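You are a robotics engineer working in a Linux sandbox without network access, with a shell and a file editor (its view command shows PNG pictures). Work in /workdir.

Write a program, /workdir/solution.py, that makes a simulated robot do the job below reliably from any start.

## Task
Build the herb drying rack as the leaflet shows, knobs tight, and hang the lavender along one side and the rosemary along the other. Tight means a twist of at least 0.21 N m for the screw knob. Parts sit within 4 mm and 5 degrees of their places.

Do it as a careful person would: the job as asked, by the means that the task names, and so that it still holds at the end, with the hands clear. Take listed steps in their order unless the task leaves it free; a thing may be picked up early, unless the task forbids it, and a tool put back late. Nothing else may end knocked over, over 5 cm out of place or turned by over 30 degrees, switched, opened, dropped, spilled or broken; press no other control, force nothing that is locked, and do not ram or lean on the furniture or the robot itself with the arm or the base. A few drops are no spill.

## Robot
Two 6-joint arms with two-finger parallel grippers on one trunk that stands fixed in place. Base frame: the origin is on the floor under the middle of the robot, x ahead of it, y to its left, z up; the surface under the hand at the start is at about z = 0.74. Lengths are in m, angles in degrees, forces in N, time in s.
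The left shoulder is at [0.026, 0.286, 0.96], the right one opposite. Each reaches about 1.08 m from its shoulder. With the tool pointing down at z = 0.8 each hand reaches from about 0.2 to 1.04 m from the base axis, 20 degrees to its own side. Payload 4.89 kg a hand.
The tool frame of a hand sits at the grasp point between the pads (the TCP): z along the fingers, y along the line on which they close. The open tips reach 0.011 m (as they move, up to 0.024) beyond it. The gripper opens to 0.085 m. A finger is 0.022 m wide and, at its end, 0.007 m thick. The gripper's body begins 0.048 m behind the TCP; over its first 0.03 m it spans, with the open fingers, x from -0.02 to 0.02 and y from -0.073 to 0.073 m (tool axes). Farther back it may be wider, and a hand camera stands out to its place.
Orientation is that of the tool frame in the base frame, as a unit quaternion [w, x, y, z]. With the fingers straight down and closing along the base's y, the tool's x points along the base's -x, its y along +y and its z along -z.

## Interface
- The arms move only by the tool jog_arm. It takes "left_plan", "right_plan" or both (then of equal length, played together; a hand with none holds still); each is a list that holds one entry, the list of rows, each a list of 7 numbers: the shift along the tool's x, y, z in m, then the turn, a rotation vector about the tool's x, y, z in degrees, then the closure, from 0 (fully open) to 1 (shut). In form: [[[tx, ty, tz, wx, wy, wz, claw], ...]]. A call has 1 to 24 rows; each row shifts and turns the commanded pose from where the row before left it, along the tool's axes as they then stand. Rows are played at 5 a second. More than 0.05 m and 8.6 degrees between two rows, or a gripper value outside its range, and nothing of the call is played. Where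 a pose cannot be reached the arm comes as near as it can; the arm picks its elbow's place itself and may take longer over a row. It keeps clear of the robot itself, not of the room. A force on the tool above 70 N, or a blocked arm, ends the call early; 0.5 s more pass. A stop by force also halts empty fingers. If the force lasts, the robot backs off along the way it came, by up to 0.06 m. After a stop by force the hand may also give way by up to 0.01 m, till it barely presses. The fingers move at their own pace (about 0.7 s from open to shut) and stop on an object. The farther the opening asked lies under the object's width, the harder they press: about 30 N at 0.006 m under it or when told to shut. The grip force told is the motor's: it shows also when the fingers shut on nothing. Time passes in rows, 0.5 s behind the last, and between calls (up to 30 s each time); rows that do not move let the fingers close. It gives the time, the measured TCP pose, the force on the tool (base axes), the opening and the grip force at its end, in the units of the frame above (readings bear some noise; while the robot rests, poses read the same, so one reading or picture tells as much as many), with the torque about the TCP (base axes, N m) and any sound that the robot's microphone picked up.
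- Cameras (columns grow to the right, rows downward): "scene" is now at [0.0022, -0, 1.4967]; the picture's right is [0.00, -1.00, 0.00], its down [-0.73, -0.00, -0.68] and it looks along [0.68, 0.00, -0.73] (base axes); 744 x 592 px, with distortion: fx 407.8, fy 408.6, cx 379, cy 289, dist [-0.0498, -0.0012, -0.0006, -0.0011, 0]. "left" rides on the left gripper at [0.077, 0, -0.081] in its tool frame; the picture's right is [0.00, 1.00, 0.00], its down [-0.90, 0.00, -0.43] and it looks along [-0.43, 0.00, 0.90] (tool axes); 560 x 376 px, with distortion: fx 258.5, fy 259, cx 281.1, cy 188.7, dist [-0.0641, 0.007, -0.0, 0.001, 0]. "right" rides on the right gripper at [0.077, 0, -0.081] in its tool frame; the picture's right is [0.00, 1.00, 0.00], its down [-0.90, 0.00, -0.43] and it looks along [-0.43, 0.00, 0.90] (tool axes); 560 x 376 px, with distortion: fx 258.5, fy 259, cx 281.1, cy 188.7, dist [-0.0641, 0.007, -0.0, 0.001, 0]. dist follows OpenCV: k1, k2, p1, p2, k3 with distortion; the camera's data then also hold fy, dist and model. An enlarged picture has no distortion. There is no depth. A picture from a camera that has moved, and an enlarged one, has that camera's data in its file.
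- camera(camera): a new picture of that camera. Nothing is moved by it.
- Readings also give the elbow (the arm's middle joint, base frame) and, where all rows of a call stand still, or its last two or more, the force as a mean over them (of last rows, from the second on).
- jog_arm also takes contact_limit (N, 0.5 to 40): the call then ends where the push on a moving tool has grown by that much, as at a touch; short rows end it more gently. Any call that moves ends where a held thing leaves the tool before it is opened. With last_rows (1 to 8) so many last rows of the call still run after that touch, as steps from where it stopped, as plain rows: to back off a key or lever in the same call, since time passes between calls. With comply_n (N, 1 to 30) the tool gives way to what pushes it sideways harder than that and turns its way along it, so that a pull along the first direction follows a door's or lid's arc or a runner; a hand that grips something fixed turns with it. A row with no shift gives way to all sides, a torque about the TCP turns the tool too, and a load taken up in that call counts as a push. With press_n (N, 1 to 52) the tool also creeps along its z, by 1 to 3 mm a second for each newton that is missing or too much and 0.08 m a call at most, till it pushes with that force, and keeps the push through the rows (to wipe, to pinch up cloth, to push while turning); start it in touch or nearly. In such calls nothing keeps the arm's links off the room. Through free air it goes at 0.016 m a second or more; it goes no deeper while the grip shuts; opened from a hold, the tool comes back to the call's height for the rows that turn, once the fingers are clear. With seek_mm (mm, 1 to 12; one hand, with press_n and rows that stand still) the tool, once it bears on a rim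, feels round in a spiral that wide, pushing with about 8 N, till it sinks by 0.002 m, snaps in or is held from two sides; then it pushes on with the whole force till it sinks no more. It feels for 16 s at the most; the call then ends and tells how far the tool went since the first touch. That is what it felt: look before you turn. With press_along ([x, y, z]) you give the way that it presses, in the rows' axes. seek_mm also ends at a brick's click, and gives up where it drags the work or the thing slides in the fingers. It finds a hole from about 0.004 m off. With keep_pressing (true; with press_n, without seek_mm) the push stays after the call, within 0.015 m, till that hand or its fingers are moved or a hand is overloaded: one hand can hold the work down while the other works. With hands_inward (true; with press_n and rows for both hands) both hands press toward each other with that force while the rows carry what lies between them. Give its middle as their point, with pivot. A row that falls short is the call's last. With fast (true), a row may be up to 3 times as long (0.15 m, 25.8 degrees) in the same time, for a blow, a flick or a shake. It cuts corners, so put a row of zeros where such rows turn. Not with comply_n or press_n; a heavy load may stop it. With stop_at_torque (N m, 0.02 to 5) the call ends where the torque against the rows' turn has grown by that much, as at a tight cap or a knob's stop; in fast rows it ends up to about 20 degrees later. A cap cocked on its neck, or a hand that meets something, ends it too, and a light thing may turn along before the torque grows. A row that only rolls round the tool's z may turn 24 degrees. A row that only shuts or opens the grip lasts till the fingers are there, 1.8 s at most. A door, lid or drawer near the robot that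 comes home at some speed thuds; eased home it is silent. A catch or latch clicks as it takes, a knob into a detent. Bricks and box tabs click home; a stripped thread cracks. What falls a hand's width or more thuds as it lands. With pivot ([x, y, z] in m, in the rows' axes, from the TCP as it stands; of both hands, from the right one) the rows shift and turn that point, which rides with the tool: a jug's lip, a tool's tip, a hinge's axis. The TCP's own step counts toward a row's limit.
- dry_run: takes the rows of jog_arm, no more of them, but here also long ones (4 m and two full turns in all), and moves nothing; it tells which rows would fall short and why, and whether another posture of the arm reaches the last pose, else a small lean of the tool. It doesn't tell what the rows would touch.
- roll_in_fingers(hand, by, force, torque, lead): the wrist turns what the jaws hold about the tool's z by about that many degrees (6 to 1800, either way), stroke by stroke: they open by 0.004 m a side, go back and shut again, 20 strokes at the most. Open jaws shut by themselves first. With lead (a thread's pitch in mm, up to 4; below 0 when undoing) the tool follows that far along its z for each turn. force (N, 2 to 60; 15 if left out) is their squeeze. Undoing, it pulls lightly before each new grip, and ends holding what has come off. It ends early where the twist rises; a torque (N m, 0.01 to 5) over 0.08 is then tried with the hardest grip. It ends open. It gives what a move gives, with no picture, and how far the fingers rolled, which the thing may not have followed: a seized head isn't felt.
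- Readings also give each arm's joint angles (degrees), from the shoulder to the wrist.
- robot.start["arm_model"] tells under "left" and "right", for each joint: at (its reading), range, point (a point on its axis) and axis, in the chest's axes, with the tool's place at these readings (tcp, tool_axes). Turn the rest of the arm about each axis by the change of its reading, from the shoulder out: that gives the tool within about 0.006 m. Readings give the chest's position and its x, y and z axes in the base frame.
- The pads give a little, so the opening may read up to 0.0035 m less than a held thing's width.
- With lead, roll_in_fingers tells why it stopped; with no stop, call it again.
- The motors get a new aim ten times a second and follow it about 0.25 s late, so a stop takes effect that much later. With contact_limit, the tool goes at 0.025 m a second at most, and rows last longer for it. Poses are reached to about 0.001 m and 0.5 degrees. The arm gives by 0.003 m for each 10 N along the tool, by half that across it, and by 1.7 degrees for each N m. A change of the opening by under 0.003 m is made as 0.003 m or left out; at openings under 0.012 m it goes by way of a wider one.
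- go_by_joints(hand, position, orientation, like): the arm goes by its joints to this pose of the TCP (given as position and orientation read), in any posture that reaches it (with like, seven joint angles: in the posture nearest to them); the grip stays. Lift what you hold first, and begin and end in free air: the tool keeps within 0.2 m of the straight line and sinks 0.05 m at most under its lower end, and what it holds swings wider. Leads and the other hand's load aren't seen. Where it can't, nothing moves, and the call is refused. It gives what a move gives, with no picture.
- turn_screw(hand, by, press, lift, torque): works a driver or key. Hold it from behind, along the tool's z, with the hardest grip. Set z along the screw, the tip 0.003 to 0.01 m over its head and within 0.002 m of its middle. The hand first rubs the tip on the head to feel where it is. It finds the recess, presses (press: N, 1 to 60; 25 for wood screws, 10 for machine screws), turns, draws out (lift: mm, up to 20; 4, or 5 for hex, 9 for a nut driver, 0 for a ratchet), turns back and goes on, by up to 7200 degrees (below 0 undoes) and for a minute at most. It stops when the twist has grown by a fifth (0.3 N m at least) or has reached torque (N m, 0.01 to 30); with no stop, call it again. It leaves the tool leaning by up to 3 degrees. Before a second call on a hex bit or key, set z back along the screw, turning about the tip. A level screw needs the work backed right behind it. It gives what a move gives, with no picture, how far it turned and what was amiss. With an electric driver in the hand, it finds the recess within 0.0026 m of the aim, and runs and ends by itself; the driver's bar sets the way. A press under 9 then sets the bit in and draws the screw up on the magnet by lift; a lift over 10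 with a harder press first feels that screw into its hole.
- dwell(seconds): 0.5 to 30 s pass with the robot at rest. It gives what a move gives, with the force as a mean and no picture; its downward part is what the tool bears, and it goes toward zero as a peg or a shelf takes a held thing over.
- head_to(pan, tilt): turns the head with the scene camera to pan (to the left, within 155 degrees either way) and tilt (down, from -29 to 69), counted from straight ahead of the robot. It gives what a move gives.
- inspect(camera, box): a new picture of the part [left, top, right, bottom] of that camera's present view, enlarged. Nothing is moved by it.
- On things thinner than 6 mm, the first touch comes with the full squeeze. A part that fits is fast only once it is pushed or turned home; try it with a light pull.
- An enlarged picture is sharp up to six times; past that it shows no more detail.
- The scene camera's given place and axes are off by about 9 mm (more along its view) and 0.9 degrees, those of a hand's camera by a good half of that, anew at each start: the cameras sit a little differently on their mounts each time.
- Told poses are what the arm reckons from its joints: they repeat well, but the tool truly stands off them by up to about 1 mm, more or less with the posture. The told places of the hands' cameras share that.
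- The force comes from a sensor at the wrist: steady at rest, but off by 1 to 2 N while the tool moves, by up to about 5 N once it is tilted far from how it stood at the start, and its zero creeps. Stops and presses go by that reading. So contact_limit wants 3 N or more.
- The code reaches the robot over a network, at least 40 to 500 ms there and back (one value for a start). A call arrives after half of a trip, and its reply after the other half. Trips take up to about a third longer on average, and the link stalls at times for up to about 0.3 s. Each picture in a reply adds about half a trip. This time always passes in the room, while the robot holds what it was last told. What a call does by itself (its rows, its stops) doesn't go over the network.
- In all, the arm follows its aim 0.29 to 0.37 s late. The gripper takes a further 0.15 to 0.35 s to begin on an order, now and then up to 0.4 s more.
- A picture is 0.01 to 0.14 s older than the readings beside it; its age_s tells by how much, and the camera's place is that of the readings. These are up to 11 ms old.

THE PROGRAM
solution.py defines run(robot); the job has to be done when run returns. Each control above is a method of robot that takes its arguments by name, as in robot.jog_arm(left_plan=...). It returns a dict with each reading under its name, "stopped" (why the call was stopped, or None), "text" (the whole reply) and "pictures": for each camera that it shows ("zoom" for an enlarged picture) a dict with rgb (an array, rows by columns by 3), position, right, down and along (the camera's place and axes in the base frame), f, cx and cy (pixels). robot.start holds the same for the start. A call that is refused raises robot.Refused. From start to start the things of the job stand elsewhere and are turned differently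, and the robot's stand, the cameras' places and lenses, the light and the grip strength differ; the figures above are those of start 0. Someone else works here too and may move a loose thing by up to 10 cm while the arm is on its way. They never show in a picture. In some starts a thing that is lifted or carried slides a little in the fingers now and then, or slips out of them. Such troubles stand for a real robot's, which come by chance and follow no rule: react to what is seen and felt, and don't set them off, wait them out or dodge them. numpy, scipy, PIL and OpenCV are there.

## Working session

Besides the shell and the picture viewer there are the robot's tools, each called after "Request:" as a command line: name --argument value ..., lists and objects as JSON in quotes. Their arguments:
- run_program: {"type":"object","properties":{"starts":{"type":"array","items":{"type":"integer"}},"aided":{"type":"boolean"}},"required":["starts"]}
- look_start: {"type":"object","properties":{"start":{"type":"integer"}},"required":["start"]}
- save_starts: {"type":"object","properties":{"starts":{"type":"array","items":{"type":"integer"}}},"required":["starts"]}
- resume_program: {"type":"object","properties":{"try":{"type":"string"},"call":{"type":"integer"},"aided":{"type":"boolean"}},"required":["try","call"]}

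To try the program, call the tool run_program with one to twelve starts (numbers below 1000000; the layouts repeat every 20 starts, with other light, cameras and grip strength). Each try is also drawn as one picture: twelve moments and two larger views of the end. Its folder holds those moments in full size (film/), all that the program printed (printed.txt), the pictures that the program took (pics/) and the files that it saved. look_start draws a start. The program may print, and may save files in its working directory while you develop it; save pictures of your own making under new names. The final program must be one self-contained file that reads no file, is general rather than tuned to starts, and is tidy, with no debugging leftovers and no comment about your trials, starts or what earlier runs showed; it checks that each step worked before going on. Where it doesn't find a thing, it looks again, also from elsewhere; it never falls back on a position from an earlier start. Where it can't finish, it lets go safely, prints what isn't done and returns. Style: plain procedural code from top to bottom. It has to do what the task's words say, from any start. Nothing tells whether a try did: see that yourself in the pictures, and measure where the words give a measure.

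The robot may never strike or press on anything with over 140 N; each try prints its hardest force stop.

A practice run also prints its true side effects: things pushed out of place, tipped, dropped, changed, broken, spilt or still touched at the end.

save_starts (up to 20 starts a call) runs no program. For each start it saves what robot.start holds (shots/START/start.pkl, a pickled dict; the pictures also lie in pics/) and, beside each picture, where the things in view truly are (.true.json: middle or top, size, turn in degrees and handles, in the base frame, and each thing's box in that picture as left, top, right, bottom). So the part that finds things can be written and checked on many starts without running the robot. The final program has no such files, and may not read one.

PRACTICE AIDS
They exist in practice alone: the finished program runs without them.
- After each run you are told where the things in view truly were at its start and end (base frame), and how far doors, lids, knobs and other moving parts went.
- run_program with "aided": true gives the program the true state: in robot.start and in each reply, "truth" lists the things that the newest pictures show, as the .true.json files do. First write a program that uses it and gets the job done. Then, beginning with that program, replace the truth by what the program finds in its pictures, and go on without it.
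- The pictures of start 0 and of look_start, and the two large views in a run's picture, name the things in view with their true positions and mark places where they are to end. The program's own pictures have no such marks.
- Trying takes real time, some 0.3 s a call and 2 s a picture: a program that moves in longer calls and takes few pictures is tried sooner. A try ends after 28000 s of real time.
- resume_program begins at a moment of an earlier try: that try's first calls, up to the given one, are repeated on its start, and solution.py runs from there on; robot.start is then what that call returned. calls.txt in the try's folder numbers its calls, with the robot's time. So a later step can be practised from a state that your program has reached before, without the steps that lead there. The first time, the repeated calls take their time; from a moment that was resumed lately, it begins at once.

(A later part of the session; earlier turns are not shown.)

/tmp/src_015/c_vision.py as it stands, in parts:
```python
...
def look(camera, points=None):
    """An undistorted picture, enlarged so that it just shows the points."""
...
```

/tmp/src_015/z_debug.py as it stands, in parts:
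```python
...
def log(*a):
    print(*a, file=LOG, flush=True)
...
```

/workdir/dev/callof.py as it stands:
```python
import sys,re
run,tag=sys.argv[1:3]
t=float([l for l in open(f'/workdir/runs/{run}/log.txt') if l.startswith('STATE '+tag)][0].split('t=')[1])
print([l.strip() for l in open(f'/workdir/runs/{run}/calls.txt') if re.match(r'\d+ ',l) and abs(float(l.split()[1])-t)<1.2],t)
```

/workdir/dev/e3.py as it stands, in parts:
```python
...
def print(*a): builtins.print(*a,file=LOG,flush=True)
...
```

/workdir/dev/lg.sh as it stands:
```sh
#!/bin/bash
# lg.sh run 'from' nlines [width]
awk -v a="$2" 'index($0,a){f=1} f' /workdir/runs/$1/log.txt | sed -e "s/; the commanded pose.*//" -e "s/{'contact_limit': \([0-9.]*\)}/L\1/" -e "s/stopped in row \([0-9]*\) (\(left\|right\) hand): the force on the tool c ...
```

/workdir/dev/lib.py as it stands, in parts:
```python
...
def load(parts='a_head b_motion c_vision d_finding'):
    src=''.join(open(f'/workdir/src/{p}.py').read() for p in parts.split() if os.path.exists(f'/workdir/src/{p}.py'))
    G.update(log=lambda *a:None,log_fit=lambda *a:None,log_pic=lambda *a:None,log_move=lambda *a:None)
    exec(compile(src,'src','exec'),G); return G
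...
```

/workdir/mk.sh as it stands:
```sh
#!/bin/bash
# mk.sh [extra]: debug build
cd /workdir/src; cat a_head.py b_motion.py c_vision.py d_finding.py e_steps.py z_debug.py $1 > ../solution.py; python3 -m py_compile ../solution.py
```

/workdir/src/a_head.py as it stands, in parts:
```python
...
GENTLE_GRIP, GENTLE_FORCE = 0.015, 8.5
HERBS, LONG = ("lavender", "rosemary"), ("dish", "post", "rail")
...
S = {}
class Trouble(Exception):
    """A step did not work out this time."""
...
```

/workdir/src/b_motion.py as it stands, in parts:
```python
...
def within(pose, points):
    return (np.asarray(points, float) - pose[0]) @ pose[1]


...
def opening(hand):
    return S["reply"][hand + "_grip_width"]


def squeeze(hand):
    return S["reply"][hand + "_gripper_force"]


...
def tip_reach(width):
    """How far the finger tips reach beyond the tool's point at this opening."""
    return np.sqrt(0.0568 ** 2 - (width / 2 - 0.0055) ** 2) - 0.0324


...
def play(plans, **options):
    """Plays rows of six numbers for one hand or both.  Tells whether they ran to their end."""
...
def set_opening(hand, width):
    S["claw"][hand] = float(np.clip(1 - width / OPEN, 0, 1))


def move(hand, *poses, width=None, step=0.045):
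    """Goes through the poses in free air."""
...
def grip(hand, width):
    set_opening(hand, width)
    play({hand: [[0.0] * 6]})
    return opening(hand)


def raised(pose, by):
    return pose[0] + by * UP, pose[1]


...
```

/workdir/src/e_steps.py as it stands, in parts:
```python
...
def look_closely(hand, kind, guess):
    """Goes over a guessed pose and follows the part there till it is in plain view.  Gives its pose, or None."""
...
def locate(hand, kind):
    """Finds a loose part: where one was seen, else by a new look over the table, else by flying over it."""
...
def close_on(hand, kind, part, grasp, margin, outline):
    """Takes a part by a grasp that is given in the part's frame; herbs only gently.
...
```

View /tmp/a.png

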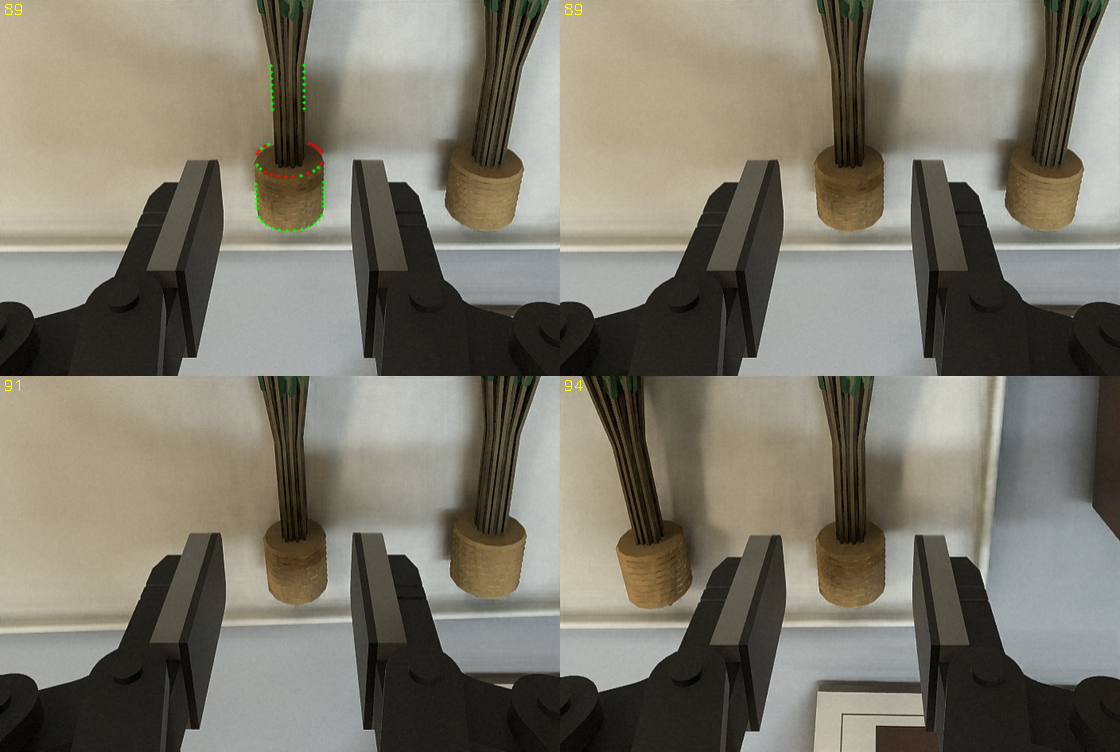

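```bash
cd /workdir && dev/lg.sh 021_start68 '== lavender (-1, -0.0615) 0' 45 150 | grep -v "^pic\|^spot"; grep -c . runs/021_start68/calls.txt; ls runs/021_start68 | grep -v "^p[0-9]"; grep -n "" runs/021_start68/calls.txt | sed -n '190,200p' | cut -c1-200
```

```text
== lavender (-1, -0.0615) 0 680.2
 t=684 r p=[ 650.3 -324.7 852.6] z=[-0.1 0.1] yaw=0.1 F=[-0.1, -0.2, 0.6] T=[ 0.03 -0.01 0.01] w=40.0 g=0 
FIT [56] bunch sup=0.84 m=15 at=[ 650.6 -326.2 750.7] yaw=177.6 d=[-2.6 1.2 -1.7] [-2.4 0.6 -0. ] err=[-3.2 1.9 -2.2] tilt=93
 t=687 r p=[ 629.6 -325.1 797. ] z=[-2.3 -0. ] yaw=-2.6 F=[-0.3, 0.0, 1.1] T=[ 0.01 -0.04 0.03] w=31.3 g=0 
FIT [56, 57] bunch sup=0.69 m=15 at=[ 651.4 -326.2 751. ] yaw=177.7 d=[ 0.3 -0. 0.8] [ 0.2 -0.6 -0. ] err=[-2.4 1.6 -1.2] tilt=93
 t=689 r p=[ 629.3 -325.5 768.4] z=[-2.8 -0. ] yaw=-1.9 F=[-0.9, 0.0, 0.4] T=[ 0.01 -0.13 0.02] w=31.3 g=0 L4.0 
 t=690 r p=[ 629.4 -325.5 768.6] z=[-2.8 -0. ] yaw=-1.9 F=[-0.7, 0.1, 0.6] T=[-0.01 -0.09 0.01] w=17.7 g=13 
 t=692 r p=[ 629.4 -325.6 768.6] z=[-2.8 -0. ] yaw=-1.9 F=[-0.6, 0.0, 0.7] T=[ 0.01 -0.1 0.02] w=32.0 g=0 
 t=694 r p=[ 629.4 -325.6 768.6] z=[-2.8 -0. ] yaw=-1.9 F=[-0.3, 0.0, 0.9] T=[ 0.01 -0.06 0.01] w=16.1 g=0 ['stopped in row 1 (right hand): the held t
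 t=696 r p=[ 629.4 -325.6 768.6] z=[-2.8 -0. ] yaw=-1.9 F=[-0.5, 0.1, 0.6] T=[ 0. -0.08 0.01] w=31.3 g=0 
 t=697 r p=[ 629.5 -324.9 796.9] z=[-2.4 -0. ] yaw=-2.5 F=[-0.3, 0.2, 0.3] T=[-0.02 -0.05 -0.01] w=31.3 g=0 
TROUBLE the fingers did not shut on the lavender
== lavender (-1, -0.0615) 1 696.8
 t=698 r p=[ 651. -325.7 850.4] z=[-0.4 -0.2] yaw=-2.5 F=[-0.1, -0.1, -0.1] T=[ 0.03 0. -0.01] w=31.3 g=0 
FIT [58] bunch sup=0.55 m=3 at=[ 650.1 -324.4 752.1] yaw=179.5 d=[-1.3 -1.8 -2.9] [-0.5 0.7 -0. ] err=[-3.8 1.2 -1. ] tilt=93
FIT [58] bunch sup=0.82 m=14 at=[ 648.5 -382.6 751.2] yaw=177.9 d=[-2.1 1.4 -2. ] [-2.1 0.5 -0. ] err=[-3.4 1. -1.6] tilt=93
 t=701 r p=[ 648.2 -383.1 851.9] z=[ 0.2 -0. ] yaw=-2.1 F=[0.4, 0.4, 0.8] T=[-0.05 0.07 0. ] w=31.3 g=0 
FIT [59] bunch sup=0.95 m=17 at=[ 649.2 -382.5 749.9] yaw=177.9 d=[-3.4 -0.1 -1.6] [-2.1 0.9 -0. ] err=[-2.7 1.2 -3.5] tilt=93
 t=703 r p=[ 627.8 -381.9 795.6] z=[-2. -0.1] yaw=-2.0 F=[0.1, 0.1, 1.0] T=[-0.01 0.01 0.01] w=31.3 g=0 
FIT [59, 60] bunch sup=0.69 m=13 at=[ 649. -382.3 751.8] yaw=177.8 d=[ 1.8 -0.2 -0.3] [-0.1 0.7 -0. ] err=[-3. 1.5 -2.4] tilt=93
 t=706 r p=[ 627. -381.3 769.8] z=[-1.4 -0.1] yaw=-2.0 F=[-0.6, 0.1, 1.1] T=[ 0. -0.09 0.02] w=31.3 g=0 L4.0 
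 t=707 r p=[ 627. -381.3 769.7] z=[-1.4 -0.1] yaw=-2.0 F=[-0.2, -0.1, 1.0] T=[ 0.04 -0.02 0. ] w=17.9 g=5 
 t=708 r p=[ 626.5 -381.3 839.3] z=[-1.4 -0.1] yaw=-2.0 F=[-0.4, -0.2, -0.4] T=[ 0.03 -0.07 0. ] w=17.9 g=6 
 t=713 r p=[ 620. -200.2 1019.8] z=[-0.1 40.4] yaw=90.1 F=[-0.6, 0.5, 1.6] T=[-0.16 -0.12 -0.04] w=17.9 g=6 
 t=716 l p=[ 684.8 -140.3 1056. ] z=[ 0.3 -40.4] yaw=-0.0 F=[0.8, 0.8, -0.2] T=[-0.14 0.03 -0.06] w=39.6 g=0 
FIT [61] collar sup=0.86 m=12 at=[ 619.2 -174.2 1023.4] yaw=-0.0 d=[-0.9 -1.6 -0. ] [ 0. -0. -0.] err=[-0.8 -2.1 -4.5] tilt=46
 t=717 l p=[ 619.4 -144.2 1053.8] z=[ -0.1 -40.4] yaw=-0.1 F=[1.3, 0.8, -1.0] T=[-0.2 0.1 -0.13] w=31.5 g=0 
FIT [61, 62] collar sup=0.79 m=14 at=[ 619.1 -174. 1023.5] yaw=0.0 d=[-0.1 0. 0.3] [-0. 0. 0.] err=[-0.9 -1.9 -4.4] tilt=46
 t=719 l p=[ 619.9 -164.1 1034. ] z=[ -0.1 -40.5] yaw=-0.0 F=[0.5, 1.3, -0.2] T=[-0.19 0. -0.04] w=31.5 g=0 L4.0 
 t=721 l p=[ 619.9 -163.9 1033.8] z=[ -0.1 -40.5] yaw=-0.0 F=[0.3, 1.5, -0.1] T=[-0.15 -0.02 -0.03] w=17.9 g=9 
 t=722 r p=[ 620.1 -200.4 1019.7] z=[-0.1 40.5] yaw=90.0 F=[-0.8, 0.5, 1.1] T=[-0.12 -0.11 -0.05] w=31.3 g=0 
 t=724 r p=[ 619.6 -285. 1104.6] z=[-0.1 40.4] yaw=89.9 F=[-0.7, 1.5, 1.7] T=[-0.26 -0.09 -0.05] w=31.3 g=0 
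 t=729 l p=[719.3 -24.7 982.7] z=[-0.1 -0. ] yaw=81.5 F=[0.6, 0.6, -0.8] T=[-0.07 0.09 0.01] w=17.9 g=9 
FIT [63] bunch sup=0.76 m=2 at=[719.5 -24.8 968.2] yaw=81.5 d=[ 0.6 -0.3 -0.5] [-0.1 -0. 0. ] err=[-1.4 0.1 -4.8] tilt=1
319
calls.txt
film
film.png
fits.pkl
jobs.pkl
log.txt
pics
printed.txt
solution.py
state_dish.pkl
state_knobs.pkl
state_post.pkl
state_rail.pkl
state_ready.pkl
truth.pkl
190:190 568.9 s roll_in_fingers
191:191 633.0 s roll_in_fingers
192:192 668.3 s roll_in_fingers
193:193 672.6 s jog_arm
194:194 676.2 s jog_arm
195:195 676.3 s inspect
196:196 680.2 s jog_arm
197:197 680.3 s inspect
198:198 683.9 s jog_arm
199:199 684.0 s inspect
200:200 686.8 s jog_arm
```

```bash
cd /workdir && cat > dev/t24.py <<'E'
import re, sys, glob
for run in sorted(sum([glob.glob(f"/workdir/runs/{p}*") for p in sys.argv[1:]], [])):
    try: L = open(run + "/log.txt").read().split("\n")
    except Exception: continue
    out = []; herbs = False; prev = {"r": "", "l": ""}
    for l in L:
        if l.startswith("== lav"): herbs = True
        m = re.match(r"\s+t=\d+ ([lr]) .* w=([\d.]+) g=(\d+)", l)
        if herbs and m:
            h, w, g = m[1], float(m[2]), int(m[3])
            if w < 23 and prev[h] and prev[h] > 23: out.append(f"{h}{w}/{g}")
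            prev[h] = w
    print(run[-11:], " ".join(o for o in out if o[0] == "r"), "|", " ".join(o[3:] for o in out if o[0] == "l"))
E
python3 dev/t24.py 015 016 021 | sed 's/r17//g'
```

```text
015_start41 r18.0/8 r18.0/9 .7/9 r18.0/8 r18.0/7 .7/9 r18.0/8 r18.0/10 | .0/10 .9/10 .3/10 .3/11 .3/11 .3/10 .3/11 .3/10
015_start42 r18.0/8 r18.0/9 r18.0/6 r18.0/9 r18.0/7 r18.0/8 r18.4/7 r18.0/9 | .0/9 .2/10 .0/10 .4/9 .0/9 .4/9 .0/10 .4/9
015_start43 r18.2/14 .5/11 r18.2/11 r18.2/14 .5/10 .5/11 .5/13 .5/12 | .5/14 .5/15 .5/13 .2/13 .2/12 .2/13 .5/15 .2/14
015_start44 .9/9 .9/9 .9/10 .9/10 .9/9 .9/9 .9/10 .5/11 | .9/11 .9/11 .2/11 .9/10 .9/10 .2/11 .2/12 .2/11
015_start46 .5/12 .5/14 .5/12 .5/10 .5/14 .5/12 .9/10 .5/14 | .9/14 .9/14 .9/14 .9/15 .2/15 .5/15 .2/14 .9/14
015_start47 .9/12 .5/12 .9/13 .5/13 .5/12 .5/12 .5/13 .5/13 | .9/15 .9/14 .9/16 .9/14 .5/16 .9/15 .9/15 .5/15 .5/12
015_start48 .9/9 .9/9 .9/10 .9/10 .9/10 .9/10 .9/10 .9/10 | .9/11 .9/11 .9/10 .9/11 .5/10 .9/10 .5/11 .9/11
015_start49  | 
015_start50 .8/11 .5/12 .8/11 .5/12 .5/12 .5/11 .5/12 .8/10 | .8/13 .8/12 .8/13 .8/12 .5/13 .8/12 .5/13 .8/12
015_start51 r18.0/11 .6/10 r18.0/10 r18.0/10 r18.0/10 r18.0/9 r18.0/10 r18.0/10 | .5/11 .0/13 .0/10 .0/13 .5/13 .0/10 .0/13 .0/13
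015_start52 .9/8 .9/9 r18.2/8 .9/8 .9/9 .9/7 .9/9 .9/9 | .9/9 .2/9 .9/9 .2/9 .9/10 .9/10 .2/9 .2/9
015_start53 r18.1/7 r18.1/8 r18.4/8 r18.1/8 r18.1/8 r18.1/8 r18.1/8 r18.1/8 r18.1/8 r18.1/8 | .1/8 .1/10 .1/8 .4/9 .1/10 .1/8 .4/9 .1/10
016_start49 .9/9 .9/12 .5/10 .9/9 .9/9 .5/10 .9/10 .9/9 | .2/11 .9/11 .9/12 .9/13 .9/12 .9/12 .9/12 .5/11
016_start54 .9/8 .9/9 r18.5/8 .9/10 .9/8 .9/7 .9/9 .9/9 | .9/9 .9/9 .5/11 .5/9 .5/10 .5/10 .5/9 .5/10
016_start55 .9/14 .5/15 .5/12 .9/13 .5/14 .5/13 .9/13 .5/14 | .5/15 .5/15 .9/14 .9/15 .9/14 .3/15 .9/15 .9/15
016_start56 r18.3/9 .9/10 .9/8 .9/9 .9/9 .9/9 .9/9 .9/9 | .9/12 .9/11 .9/12 .9/12 .3/12 .9/13 .9/12 .9/12
016_start57 r18.0/8 r18.0/9 r18.0/7 r18.0/8 r18.0/8 r18.0/7 r18.0/9 r18.0/8 | .5/9 .0/9 .0/9 .0/9 .5/10 .0/10 .5/9 .5/9
016_start58 .5/13 r18.1/13 .5/14 r18.1/14 .5/14 r18.1/13 .5/13 r18.1/11 | .1/14 .1/14 .1/15 .4/15 .1/16 .1/14 .5/15 .1/13
016_start59 r18.0/9 r18.0/9 r18.0/9 r18.0/8 r18.0/9 r18.0/9 r18.0/8 r18.0/9 | .5/9 .5/9 .0/9 .5/9 .5/10 .5/10 .0/10 .5/9
016_start60 r18.0/7 r18.0/7 r18.0/6 r18.0/7 r18.3/7 r18.0/7 r18.0/7 r18.3/8 | .3/8 .3/8 .3/8 .3/8 .3/8 .8/8 .3/8 .0/8
016_start61 .5/10 .8/10 .8/10 .8/10 .5/19 .8/10 .8/19 .5/20 | .5/12 .8/12 .5/12 .8/13 .8/11 .8/12 .5/11 .8/13
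016_start62 .9/10 .5/10 .9/11 .5/11 .9/9 .9/8 .9/11 .9/9 | .9/11 .9/11 .2/12 .2/12 .6/12 .2/13 .2/12 .2/12
016_start63 r18.3/8 r18.0/8 r18.0/8 r18.0/8 r18.0/8 r18.0/7 r18.3/8 r18.3/8 | .0/8 .0/10 .0/9 .0/9 .3/9 .0/10 .3/9 .0/9
016_start64 r18.0/10 .6/12 r18.0/9 r18.0/9 r18.0/9 r18.0/9 r18.0/8 r18.0/10 | .4/11 .4/12 .0/12 .0/12 .4/12 .0/12 .4/12 .4/12
021_start55 .5/13 .9/5 .9/6 .9/6 .9/5 .9/7 .5/4 r15.6/0 r16.8/1 r21.8/2 r16.8/1 r16.8/0 | .9/8 .9/8 .9/8 .3/6 .3/8 .9/9
021_start57 r18.0/8 r18.0/9 r18.0/8 r18.0/9 r18.0/7 r18.0/9 r18.0/8 r18.0/9 | .5/10 .5/10 .5/10 .5/10 .0/9 .5/10 .5/9 .7/9
021_start58 .5/13 r18.1/7 r18.1/7 r18.1/8 r18.1/7 r18.1/8 r18.1/7 r18.1/7 r18.1/7 | .4/8 .1/7 .4/8 .1/8 .4/8 .4/7 .4/7 .4/7
021_start63 r18.0/7 r18.0/8 r18.0/8 r18.0/7 r18.3/7 r18.0/8 r18.0/8 r18.0/8 | .0/10 .0/9 .0/8 .0/8 .0/9 .0/9 .0/8 .3/9
021_start65 r18.1/8 r18.1/8 r18.1/9 r18.1/7 r18.1/7 r18.1/7 r18.1/8 r18.1/8 | .1/9 .4/8 .1/9 .1/8 .1/9 .1/9 .4/8 .2/10
021_start66 .5/12 r18.0/7 r18.0/7 r18.0/7 r18.0/7 r18.0/8 r18.0/7 r18.0/8 r18.0/7 | .5/8 .5/8 .5/8 .5/7 .5/8 .5/7 .5/8 .7/8
021_start67 .9/8 .9/8 .9/7 .9/7 .9/7 .9/7 .9/7 .9/7 | .9/9 .8/8 .9/7 .9/9 .5/8 .5/8 .5/9 .5/9
021_start68 .7/13 r16.1/0 .9/5 .9/6 .9/5 | .9/9 .4/6 .9/8
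021_start69 .7/10 r18.0/10 r18.0/10 r18.0/9 r18.0/11 r18.0/6 r18.0/6 r18.0/6 r18.0/7 | .3/14 .0/12 .0/13 .0/13 .3/6 .3/7 .3/8 .3/8
021_start70 r18.0/8 r18.0/8 r18.0/7 r18.0/7 r18.0/8 r18.0/9 r18.0/7 r18.0/7 | .5/9 .5/8 .0/9 .5/8 .5/8 .0/8 .0/8 .5/8
021_start71 .9/6 .9/6 .9/7 .9/7 .9/6 .9/6 .9/6 .9/6 | .5/7 .5/8 .9/7 .9/7 .5/7 .9/8 .5/7 .5/7
021_start72  | 
```

```bash
cd /workdir && python3 dev/callof.py 021_start68 knobs; cat > src/x_exp.py <<'E'

def restore(robot, run, tag):
    S.update(pickle.load(open(f"/workdir/runs/{run}/state_{tag}.pkl", "rb")))
    S.update(robot=robot, reply=robot.start, n=0); S.setdefault("gentle", GENTLE_GRIP)
def show(name):
    look("scene")
    for t in S["truth"]:
        if name in t["name"] and "centre" in t:
            print(t["name"], (1e3 * within(S["base"], t["centre"])).round(), t.get("yaw"), t.get("tilt"))
def trace(hand, asked, n=14):
    set_opening(hand, asked); t0 = S["reply"]["time"]
    play({hand: [[0, 0, 0, 0, 0, 0.05]]})
    out = [f"{S['reply']['time'] - t0:.1f}:{opening(hand) * 1e3:.1f}/{squeeze(hand):.0f}"]
    for _ in range(n):
        r = S["robot"].camera(camera=hand)
        out.append(f"{r['time'] - t0:.1f}:{r[hand + '_grip_width'] * 1e3:.1f}/{r[hand + '_gripper_force']:.0f}")
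    print(f"asked {asked * 1e3:.1f}", *out, S["reply"]["stopped"] or "")
def shut_on(hand, kind, free_push):
    print(kind, S["aim"][hand][0].round(3))
    for asked in S["plan"]:
        trace(hand, asked)
        grip(hand, 0.031)
    raise Trouble("done")
def run(robot):
    restore(robot, "021_start68", "knobs")
    lower_end = np.array([tip_reach(0.0194) - 0.0072, 0, -0.023]), np.array([[0, 0, -1], [0, -1, 0], [-1, 0, 0]])
    plans = iter([(0.015, 0.015, 0.015), (0.0165, 0.0165, 0.0165), (0.018, 0.018, 0.018), (0.0157, 0.0157, 0.0157)])
    for kind in ("lavender",) * 4:
        S["plan"] = next(plans)
        part = locate("right", kind)
        try:
            close_on("right", kind, part, lower_end, 0.006, bunch_outline)
        except Trouble as why:
            move("right", raised(S["aim"]["right"], 0.05))
        S["seen"][kind].pop(0)
E
./mk.sh x_exp.py
```

```text
['196 680.2 s jog_arm', '197 680.3 s inspect'] 680.2
```

Request:
resume_program --try "021_start68" --call 195 --aided true

```text
start 68: the program crashed; ended at 686 s after 7 calls; force stops 0; side effects: lavender bunch2 is still touched; picture: runs/022_start68/film.png
truly, at the start (base frame, m): herb rack base middle [0.669, -0.06, 0.755], turned 152.0 degrees; rack post middle [0.789, 0.294, 0.848], turned -84.0 degrees; bud dish middle [0.557, 0.23, 0.753], turned -84.0 degrees; rack post middle [0.796, 0.219, 0.848], turned -84.0 degrees; bud dish middle [0.647, 0.24, 0.753], turned -84.0 degrees; slotted rail middle [0.657, 0.353, 0.75], turned 6.0 degrees; lavender bunch middle [0.584, -0.269, 0.756], turned -93.0 degrees; lavender bunch middle [0.582, -0.325, 0.756], turned -93.0 degrees; lavender bunch middle [0.58, -0.381, 0.756], turned -93.0 degrees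; lavender bunch middle [0.578, -0.437, 0.756], turned -93.0 degrees; rosemary bunch middle [0.754, -0.274, 0.756], turned -93.0 degrees; rosemary bunch middle [0.752, -0.33, 0.756], turned -93.0 degrees; rosemary bunch middle [0.75, -0.386, 0.756], turned -93.0 degrees; rosemary bunch middle [0.748, -0.442, 0.756], turned -93.0 degrees; screw knob middle [0.721, 0.287, 0.754], turned 96.0 degrees; screw knob middle [0.729, 0.212, 0.754], turned 96.0 degrees
truly, at the end (base frame, m): herb rack base middle [0.668, 0.038, 0.755], turned 171.0 degrees; rack post middle [0.793, 0.019, 0.852], turned -100.0 degrees; bud dish middle [0.722, 0.03, 0.774], turned -9.0 degrees; rack post middle [0.543, 0.057, 0.851], turned -100.0 degrees; bud dish middle [0.613, 0.047, 0.774], turned -9.0 degrees; slotted rail middle [0.668, 0.039, 0.938], turned -9.0 degrees; lavender bunch middle [0.584, -0.269, 0.756], turned -93.0 degrees; lavender bunch middle [0.582, -0.325, 0.757], turned -93.0 degrees; lavender bunch middle [0.58, -0.381, 0.756], turned -93.0 degrees; lavender bunch middle [0.578, -0.437, 0.756], turned -93.0 degrees; rosemary bunch middle [0.754, -0.274, 0.756], turned -93.0 degrees; rosemary bunch middle [0.752, -0.33, 0.756], turned -93.0 degrees; rosemary bunch middle [0.75, -0.386, 0.756], turned -93.0 degrees; rosemary bunch middle [0.748, -0.442, 0.756], turned -93.0 degrees; screw knob middle [0.543, 0.057, 0.954], turned 58.0 degrees; screw knob middle [0.793, 0.019, 0.954], turned 69.0 degrees
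lavender [ 0.629 -0.326  0.768]
Traceback (most recent call last):
  File "solution.py", line 1587, in run
    close_on("right", kind, part, lower_end, 0.006, bunch_outline)
    ~~~~~~~~^^^^^^^^^^^^^^^^^^^^^^^^^^^^^^^^^^^^^^^^^^^^^^^^^^^^^^
  File "solution.py", line 1072, in close_on
    if not (least < shut_on(hand, kind, free_push) < width + 0.003 and squeeze(hand) > 2):
                    ~~~~~~~^^^^^^^^^^^^^^^^^^^^^^^
  File "solution.py", line 1576, in shut_on
    trace(hand, asked)
    ~~~~~^^^^^^^^^^^^^
  File "solution.py", line 1571, in trace
    out.append(f"{r['time'] - t0:.1f}:{r[hand + '_grip_width'] * 1e3:.1f}/{r[hand + '_gripper_force']:.0f}")
                  ~^^^^^^^^
KeyError: 'time'
```

```bash
cd /workdir && sed -i 's/r = S\["robot"\].camera(camera=hand)/r = S["reply"] = S["robot"].dwell(seconds=0.5)/; s/n=14/n=5/' src/x_exp.py && ./mk.sh x_exp.py
```

```text
(no output)
```

Request:
resume_program --try "021_start68" --call 195

```text
start 68: the program ran to its end; ended at 813 s after 108 calls; force stops 0; side effects: lavender bunch4 broken; picture: runs/023_start68/film.png
truly, at the start (base frame, m): herb rack base middle [0.669, -0.06, 0.755], turned 152.0 degrees; rack post middle [0.789, 0.294, 0.848], turned -84.0 degrees; bud dish middle [0.557, 0.23, 0.753], turned -84.0 degrees; rack post middle [0.796, 0.219, 0.848], turned -84.0 degrees; bud dish middle [0.647, 0.24, 0.753], turned -84.0 degrees; slotted rail middle [0.657, 0.353, 0.75], turned 6.0 degrees; lavender bunch middle [0.584, -0.269, 0.756], turned -93.0 degrees; lavender bunch middle [0.582, -0.325, 0.756], turned -93.0 degrees; lavender bunch middle [0.58, -0.381, 0.756], turned -93.0 degrees; lavender bunch middle [0.578, -0.437, 0.756], turned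 -93.0 degrees; rosemary bunch middle [0.754, -0.274, 0.756], turned -93.0 degrees; rosemary bunch middle [0.752, -0.33, 0.756], turned -93.0 degrees; rosemary bunch middle [0.75, -0.386, 0.756], turned -93.0 degrees; rosemary bunch middle [0.748, -0.442, 0.756], turned -93.0 degrees; screw knob middle [0.721, 0.287, 0.754], turned 96.0 degrees; screw knob middle [0.729, 0.212, 0.754], turned 96.0 degrees
truly, at the end (base frame, m): herb rack base middle [0.668, 0.038, 0.755], turned 171.0 degrees; rack post middle [0.793, 0.019, 0.852], turned -100.0 degrees; bud dish middle [0.722, 0.03, 0.774], turned -9.0 degrees; rack post middle [0.543, 0.057, 0.851], turned -100.0 degrees; bud dish middle [0.613, 0.047, 0.774], turned -9.0 degrees; slotted rail middle [0.668, 0.039, 0.938], turned -9.0 degrees; lavender bunch middle [0.584, -0.269, 0.756], turned -93.0 degrees; lavender bunch middle [0.582, -0.325, 0.756], turned -93.0 degrees; lavender bunch middle [0.58, -0.38, 0.756], turned -93.0 degrees; lavender bunch middle [0.578, -0.437, 0.756], turned -93.0 degrees; rosemary bunch middle [0.754, -0.274, 0.756], turned -93.0 degrees; rosemary bunch middle [0.752, -0.33, 0.756], turned -93.0 degrees; rosemary bunch middle [0.75, -0.386, 0.756], turned -93.0 degrees; rosemary bunch middle [0.748, -0.442, 0.756], turned -93.0 degrees; screw knob middle [0.543, 0.057, 0.954], turned 58.0 degrees; screw knob middle [0.793, 0.019, 0.954], turned 69.0 degrees
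lavender [ 0.629 -0.325  0.769]
asked 15.0 1.3:17.7/13 2.4:17.7/13 3.5:17.7/13 4.6:17.7/12 5.7:17.7/12 6.8:17.7/12 
asked 15.0 1.3:17.7/11 2.4:17.7/10 3.5:17.7/11 4.6:17.7/12 5.7:17.7/11 6.8:17.7/11 
asked 15.0 1.4:17.7/11 2.5:17.7/11 3.6:17.7/11 4.7:17.7/11 5.8:17.7/11 6.9:17.7/12 
lavender [ 0.626 -0.438  0.77 ]
asked 16.5 2.3:14.0/38 3.4:15.6/0 4.5:15.6/0 5.6:15.6/0 6.7:15.6/0 7.8:15.6/0 
asked 16.5 1.2:16.8/0 2.3:16.8/0 3.4:16.8/0 4.5:16.8/0 5.5:16.8/0 6.6:16.8/0 
asked 16.5 1.4:16.8/0 2.4:16.8/0 3.6:16.8/0 4.7:16.8/0 5.7:16.8/0 6.8:16.8/0 
lavender [ 0.627 -0.381  0.769]
asked 18.0 1.4:18.4/2 2.7:18.4/2 3.8:18.4/2 4.9:18.4/2 6.0:18.4/2 7.1:18.4/2 
asked 18.0 1.4:18.9/1 2.5:18.9/1 3.6:18.9/1 4.7:18.9/0 5.8:18.9/1 6.9:18.9/1 
asked 18.0 1.6:18.9/1 2.7:18.9/0 3.7:18.9/1 4.8:18.9/0 5.9:18.9/0 7.0:18.9/0 
lavender [ 0.631 -0.269  0.769]
asked 15.7 1.3:17.9/7 2.4:17.9/7 3.5:17.9/8 4.6:17.9/7 5.7:17.9/7 6.8:17.9/8 
asked 15.7 1.5:17.9/8 2.6:17.9/8 3.7:17.9/8 4.8:17.9/9 5.9:17.9/8 7.0:17.9/8 
asked 15.7 1.4:17.9/8 2.5:17.9/8 3.5:17.9/8 4.6:17.9/8 5.7:17.9/8 6.8:17.9/8
```

```bash
cd /workdir && python3 - <<'E'
s = open("src/x_exp.py").read()
s = s[:s.index("def trace")] + '''
from collections import Counter
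def shut_on(hand, kind, free_push):
    for asked, n in S["plan"]:
        c = []
        for k in range(n):
            t0 = S["reply"]["time"]; grip(hand, asked); w, g, dt = opening(hand), squeeze(hand), S["reply"]["time"] - t0
            c.append((w, g, dt))
            grip(hand, 0.031)
            if w < 0.0168 and (asked > 0.0145 or g < 8): break
        c = np.array(c)
        print(f"{kind} y={S['aim'][hand][0][1]:.3f} asked {asked * 1e3:.1f} n={len(c)} w", np.percentile(c[:, 0] * 1e3, [0, 50, 100]).round(1), "g", np.percentile(c[:, 1], [0, 50, 100]).round(1), "dt", np.percentile(c[:, 2], [0, 50, 100]).round(1), "last", c[-1])
        if k < n - 1: break
    raise Trouble("done")
def run(robot):
    restore(robot, "021_start68", "knobs")
    lower_end = np.array([tip_reach(0.0194) - 0.0072, 0, -0.023]), np.array([[0, 0, -1], [0, -1, 0], [-1, 0, 0]])
    plans = iter([[(0.015, 40), (0.0154, 40), (0.0158, 40), (0.0161, 40), (0.0164, 40)],
                  [(0.0158, 40), (0.0161, 40), (0.0164, 40)],
                  [(0.0161, 40), (0.0164, 40)],
                  [(0.0164, 40)],
                  [(0.014, 3), (0.015, 1)], [(0.013, 3), (0.015, 1)], [(0.0122, 3), (0.015, 1)], [(0.0105, 3), (0.015, 1)]])
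    for kind in HERBS:
        for guess in sorted(S["seen"][kind][:4], key=lambda g: g[0][1]):
            S["plan"] = next(plans)
            part = look_closely("right", kind, guess)
            try:
                close_on("right", kind, part, lower_end, 0.006, bunch_outline)
            except Trouble as why:
                move("right", raised(S["aim"]["right"], 0.05))
'''
open("src/x_exp.py", "w").write(s)
E
./mk.sh x_exp.py
```

```text
(no output)
```

Request:
resume_program --try "021_start68" --call 195

```text
start 68: the program ran to its end; ended at 1759 s after 746 calls; force stops 0; side effects: lavender bunch1 broken; lavender bunch2 broken; lavender bunch4 broken; rosemary bunch1 broken; rosemary bunch2 broken; picture: runs/024_start68/film.png
truly, at the start (base frame, m): herb rack base middle [0.669, -0.06, 0.755], turned 152.0 degrees; rack post middle [0.789, 0.294, 0.848], turned -84.0 degrees; bud dish middle [0.557, 0.23, 0.753], turned -84.0 degrees; rack post middle [0.796, 0.219, 0.848], turned -84.0 degrees; bud dish middle [0.647, 0.24, 0.753], turned -84.0 degrees; slotted rail middle [0.657, 0.353, 0.75], turned 6.0 degrees; lavender bunch middle [0.584, -0.269, 0.756], turned -93.0 degrees; lavender bunch middle [0.582, -0.325, 0.756], turned -93.0 degrees; lavender bunch middle [0.58, -0.381, 0.756], turned -93.0 degrees; lavender bunch middle [0.578, -0.437, 0.756], turned -93.0 degrees; rosemary bunch middle [0.754, -0.274, 0.756], turned -93.0 degrees; rosemary bunch middle [0.752, -0.33, 0.756], turned -93.0 degrees; rosemary bunch middle [0.75, -0.386, 0.756], turned -93.0 degrees; rosemary bunch middle [0.748, -0.442, 0.756], turned -93.0 degrees; screw knob middle [0.721, 0.287, 0.754], turned 96.0 degrees; screw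 knob middle [0.729, 0.212, 0.754], turned 96.0 degrees
truly, at the end (base frame, m): herb rack base middle [0.668, 0.038, 0.755], turned 171.0 degrees; rack post middle [0.793, 0.019, 0.852], turned -100.0 degrees; bud dish middle [0.722, 0.03, 0.774], turned -9.0 degrees; rack post middle [0.543, 0.057, 0.851], turned -100.0 degrees; bud dish middle [0.613, 0.047, 0.774], turned -9.0 degrees; slotted rail middle [0.668, 0.039, 0.938], turned -9.0 degrees; lavender bunch middle [0.583, -0.27, 0.756], turned -92.0 degrees; lavender bunch middle [0.581, -0.324, 0.756], turned -94.0 degrees; lavender bunch middle [0.579, -0.386, 0.756], turned -88.0 degrees; lavender bunch middle [0.575, -0.436, 0.756], turned -95.0 degrees; rosemary bunch middle [0.753, -0.276, 0.756], turned -92.0 degrees; rosemary bunch middle [0.751, -0.331, 0.756], turned -93.0 degrees; rosemary bunch middle [0.749, -0.387, 0.756], turned -93.0 degrees; rosemary bunch middle [0.747, -0.443, 0.756], turned -93.0 degrees; screw knob middle [0.543, 0.057, 0.954], turned 58.0 degrees; screw knob middle [0.793, 0.019, 0.954], turned 69.0 degrees
lavender y=-0.437 asked 15.0 n=40 w [17.7 17.7 17.9] g [10.6 11.4 12.2] dt [1.3 1.4 2.1] last [ 0.0179 11.8     1.6   ]
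lavender y=-0.437 asked 15.4 n=40 w [17.9 17.9 17.9] g [ 8.4  9.4 11.6] dt [1.2 1.4 2.2] last [0.0179 9.     1.4   ]
lavender y=-0.437 asked 15.8 n=40 w [17.9 17.9 17.9] g [ 8.2  8.8 11. ] dt [1.3 1.5 2.4] last [0.0179 9.3    1.5   ]
lavender y=-0.437 asked 16.1 n=40 w [17.9 17.9 18.4] g [ 5.8  8.8 10.1] dt [1.2 1.4 2.2] last [0.0179 9.     1.3   ]
lavender y=-0.437 asked 16.4 n=5 w [16.3 17.9 18.4] g [ 0.   6.3 22.2] dt [1.3 1.4 2.4] last [0.0163 0.     1.4   ]
lavender y=-0.382 asked 15.8 n=40 w [17.9 17.9 18.4] g [ 7.5  8.8 11.3] dt [1.3 1.5 2.2] last [0.0184 8.7    1.3   ]
lavender y=-0.382 asked 16.1 n=40 w [18.4 18.4 18.4] g [ 8.3  9.4 11.1] dt [1.3 1.6 2.4] last [0.0184 8.6    1.3   ]
lavender y=-0.382 asked 16.4 n=40 w [18.4 18.4 18.9] g [5.3 8.4 9.7] dt [1.3 1.4 2. ] last [0.0184 8.7    1.9   ]
lavender y=-0.326 asked 16.1 n=40 w [17.7 17.9 17.9] g [ 5.2  8.3 16.3] dt [1.3 1.5 2.4] last [0.0179 9.6    1.3   ]
lavender y=-0.326 asked 16.4 n=2 w [16.1 17.  17.9] g [0.  2.8 5.6] dt [1.4 1.9 2.5] last [0.0161 0.     2.5   ]
lavender y=-0.270 asked 16.4 n=6 w [16.3 17.9 19.1] g [0.1 5.  8.3] dt [1.3 1.4 2.6] last [0.0163 0.3    1.3   ]
rosemary y=-0.443 asked 14.0 n=3 w [17.3 17.3 17.3] g [13.9 14.8 16.3] dt [1.4 1.5 2.2] last [ 0.0173 14.8     1.5   ]
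rosemary y=-0.443 asked 15.0 n=1 w [17.3 17.3 17.3] g [11.5 11.5 11.5] dt [1.5 1.5 1.5] last [ 0.0173 11.5     1.5   ]
rosemary y=-0.388 asked 13.0 n=3 w [17.3 17.3 17.7] g [21.4 21.6 23. ] dt [1.4 1.6 2.2] last [ 0.0173 21.4     2.2   ]
rosemary y=-0.388 asked 15.0 n=1 w [17.7 17.7 17.7] g [10.8 10.8 10.8] dt [1.4 1.4 1.4] last [ 0.0177 10.8     1.4   ]
rosemary y=-0.331 asked 12.2 n=3 w [16.1 16.1 16.1] g [15.5 15.8 18.6] dt [1.3 1.6 2.3] last [ 0.0161 15.5     1.3   ]
rosemary y=-0.331 asked 15.0 n=1 w [16.3 16.3 16.3] g [3.8 3.8 3.8] dt [1.4 1.4 1.4] last [0.0163 3.8    1.4   ]
rosemary y=-0.276 asked 10.5 n=3 w [15.2 15.2 15.2] g [21.2 21.9 23.1] dt [1.3 1.3 2.3] last [ 0.0152 21.2     1.3   ]
rosemary y=-0.276 asked 15.0 n=1 w [16.1 16.1 16.1] g [2.3 2.3 2.3] dt [1.4 1.4 1.4] last [0.0161 2.3    1.4   ]
```

```bash
cd /workdir && dev/lg.sh 021_start72 '== knob -1 0' 48 170 | cut -c1-175; dev/lg.sh 016_start61 '== rosemary' 200 | grep "g=19\|g=20" | head -5 | cut -c1-130
```

```text
== knob -1 0 201.7
 t=206 l p=[775.9 343.4 823. ] z=[-0.3 -0.1] yaw=0.1 F=[-0.5, 0.1, 0.9] T=[ 0.04 -0.1 0. ] w=68.8 g=0 
pic 32 left f=231
spot knob [[0.737, 0.727, 0.235, 0.0], [0.432, 0.767, 0.227, 0.0], [0.179, 0.807, 0.405, 0.0], [0.174, 0.81, 0.34, 0.0], [0.161, 0.772, 0.277, 0.0], [0.111, 0.805, 0.272,
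FIT [32] knob sup=0.60 m=4 at=[729.2 242.6 764.2] yaw=0.0 d=[1.7 7.6 0.6] [-0. 0. 0.] err=[ 0.2 -0.4 -0.3] tilt=0
FIT [32] knob sup=0.42 m=-8 at=[756.1 245.2 775.1] yaw=-0.0 d=[-11.4 17.7 11.5] [-0. -0. 0.] err=[-0.9 8.2 6.6] tilt=88
 t=208 l p=[779.2 298.4 823.6] z=[-0.2 -0.1] yaw=0.1 F=[-0.6, 0.1, 0.3] T=[ 0.01 -0.11 -0.01] w=68.8 g=0 
pic 33 left f=231
spot knob [[0.821, 0.727, 0.237, 0.0], [0.464, 0.767, 0.23, 0.0], [0.18, 0.807, 0.265, 0.0], [0.138, 0.812, 0.23, 0.0], [0.127, 0.812, 0.362, 0.0], [0.125, 0.777, 0.277, 
FIT [33] knob sup=0.71 m=6 at=[729. 242.6 765. ] yaw=0.0 d=[1.5 5.1 1.5] [ 0. -0. 0.] err=[ 0. -0.3 0.5] tilt=0
FIT [33] knob sup=0.36 m=-8 at=[756.4 242.2 774.6] yaw=-0.0 d=[-11.1 12.2 11. ] [ 0. 0. -0.] err=[-0.6 5.2 6.1] tilt=88
 t=211 l p=[ 932.1 106.5 1042.7] z=[17.3 -6.1] yaw=-1.1 F=[0.0, 1.2, 1.1] T=[-0.12 0.05 -0.07] w=68.8 g=0 
pic 34 left f=231
spot knob [[0.38, 0.887, 0.157, 0.0], [0.26, 0.905, -0.013, 0.0]]
FIT [34] knob sup=0.36 m=-6 at=[890. 156.9 775.5] yaw=0.0 d=[ 2.5 -0.6 11.9] [ 0. -0. -0.] err=[133. -80.1 7. ] tilt=88
 t=216 l p=[ 399.6 498.7 1150.1] z=[ 0.2 -0.3] yaw=0.2 F=[-0.2, -0.7, 0.7] T=[ 0.15 -0.06 -0.02] w=68.8 g=0 
 t=216 r p=[ 400. -499.8 1148.5] z=[ 0.1 -0. ] yaw=-0.1 F=[0.2, 0.3, -0.3] T=[-0.03 0.02 0. ] w=40.5 g=0 
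pic 35 scene f=494
spot knob [[0.896, 0.735, 0.24, 0.0], [0.344, 0.773, 0.24, 0.0]]
 t=220 l p=[783.8 240.4 822.7] z=[-0.1 -0.3] yaw=0.2 F=[-0.4, -0.2, 0.8] T=[ 0.06 -0.07 0. ] w=68.8 g=0 
pic 36 left f=231
spot knob [[0.873, 0.727, 0.24, 0.0], [0.586, 0.767, 0.232, 0.0], [0.146, 0.815, 0.3, 0.0], [0.108, 0.787, 0.28, 0.0], [0.176, 0.815, 0.175, 0.0]]
FIT [36] knob sup=0.83 m=7 at=[729.2 241.7 764.7] yaw=0.0 d=[1.7 1.7 1.2] [-0. 0. 0.] err=[ 0.2 -1.4 0.2] tilt=0
 t=225 l p=[728.2 241.6 798.9] z=[-0. 0.1] yaw=-91.6 F=[0.2, 0.6, 0.9] T=[-0.03 0.02 0.02] w=36.9 g=0 
pic 37 left f=766
FIT [36, 37] knob sup=0.77 m=6 at=[729.4 241.8 763.6] yaw=-91.3 d=[-0.1 0.3 -1.2] [ 0. -0. 0.] err=[ 0.4 -1.2 -0.9] tilt=0
 t=226 l p=[729.6 242. 794.7] z=[0. 0.3] yaw=-91.4 F=[-0.1, -0.2, 1.3] T=[ 0.05 -0.01 0.01] w=36.9 g=0 L4.0 ['TOUCH4
 t=228 l p=[728.3 242.3 799.5] z=[-0.1 -0.3] yaw=-91.5 F=[0.1, -0.3, 0.4] T=[ 0.07 0.01 -0.03] w=36.9 g=0 
TROUBLE the fingers met something on their way to the knob
== knob -1 1 227.5
 t=233 l p=[779.6 241.5 824.7] z=[-0.1 -0.1] yaw=0.2 F=[-0.2, 0.4, 1.5] T=[ 0. -0.04 0.03] w=36.9 g=0 
 t=234 l p=[779.6 241.3 824.5] z=[-0.1 -0.1] yaw=0.2 F=[-0.1, -0.2, 1.1] T=[ 0.08 -0.02 0.02] w=36.9 g=0 
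pic 38 left f=231
spot knob [[0.885, 0.727, 0.242, 0.0], [0.545, 0.767, 0.234, 0.0], [0.144, 0.804, 0.279, 0.0], [0.186, 0.807, 0.202, 0.0]]
FIT [38] knob sup=0.71 m=6 at=[729.1 241.8 764.9] yaw=0.0 d=[2.4 0.2 1.3] [-0. 0. 0.] err=[ 0.1 -1.2 0.4] tilt=0
FIT [38] knob sup=0.48 m=-3 at=[752.1 236.5 788.5] yaw=0.0 d=[-14.6 2.4 24.9] [-0. 0. -0.] err=[-4.9 -0.5 20. ] tilt=88
 t=238 l p=[822.9 239.8 823.8] z=[-0.2 -0.1] yaw=0.2 F=[-0.6, 0.3, 1.0] T=[ 0.01 -0.1 0.02] w=36.9 g=0 
pic 39 left f=231
spot knob [[0.504, 0.765, 0.232, 0.0], [0.386, 0.725, 0.24, 0.0], [0.198, 0.847, 0.275, 0.0], [0.153, 0.782, 0.277, 0.0], [0.106, 0.807, 0.28, 0.0], [0.191, 0.847, 0.202,
FIT [39] knob sup=0.50 m=-4 at=[759.1 236. 775.6] yaw=0.0 d=[-5.9 3.5 12. ] [ 0. -0.1 0. ] err=[ 2.1 -1. 7.1] tilt=88
FIT [39] knob sup=0.68 m=5 at=[729.4 241.7 763.4] yaw=0.0 d=[ 4.4 1.7 -0.1] [-0.1 0. -0. ] err=[ 0.3 -1.3 -1.1] tilt=0
 t=242 l p=[ 399.6 497.2 1148.9] z=[0.2 0.2] yaw=0.2 F=[0.1, -0.4, 0.0] T=[0.09 0.01 0.01] w=36.9 g=0 
 t=242 r p=[ 400. -499.8 1148.5] z=[ 0.1 -0. ] yaw=-0.1 F=[0.1, 0.6, -0.1] T=[-0.06 0.01 -0.02] w=40.5 g=0 
pic 40 scene f=494
spot knob [[0.902, 0.735, 0.242, 0.0], [0.324, 0.773, 0.24, 0.0]]
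 t=247 l p=[785.2 241.9 823.6] z=[0.1 0.3] yaw=0.2 F=[-0.7, -0.1, 1.1] T=[ 0.03 -0.11 0.01] w=36.9 g=0 
pic 41 left f=231
spot knob [[0.857, 0.727, 0.24, 0.0], [0.559, 0.767, 0.232, 0.0], [0.143, 0.812, 0.28, 0.0], [0.179, 0.812, 0.202, 0.0]]
 t=825 r p=[ 744.5 -272.9 768. ] z=[-0.9 0. ] yaw=-3.3 F=[-0.4, 0.7, 2.2] T=[-0.04 -0.1 0.02] w=17.5 g=19 
 t=934 r p=[ 747.9 -214.9 767.9] z=[-0.6 -0.3] yaw=-2.6 F=[0.7, 0.6, 4.1] T=[ 0.01 -0.16 0. ] w=17.8 g=19 
 t=987 r p=[ 750.8 -162.7 767.7] z=[-0.8 0.1] yaw=-3.5 F=[-2.0, 0.1, 3.8] T=[-0.03 -0.19 -0.03] w=17.5 g=20 
```

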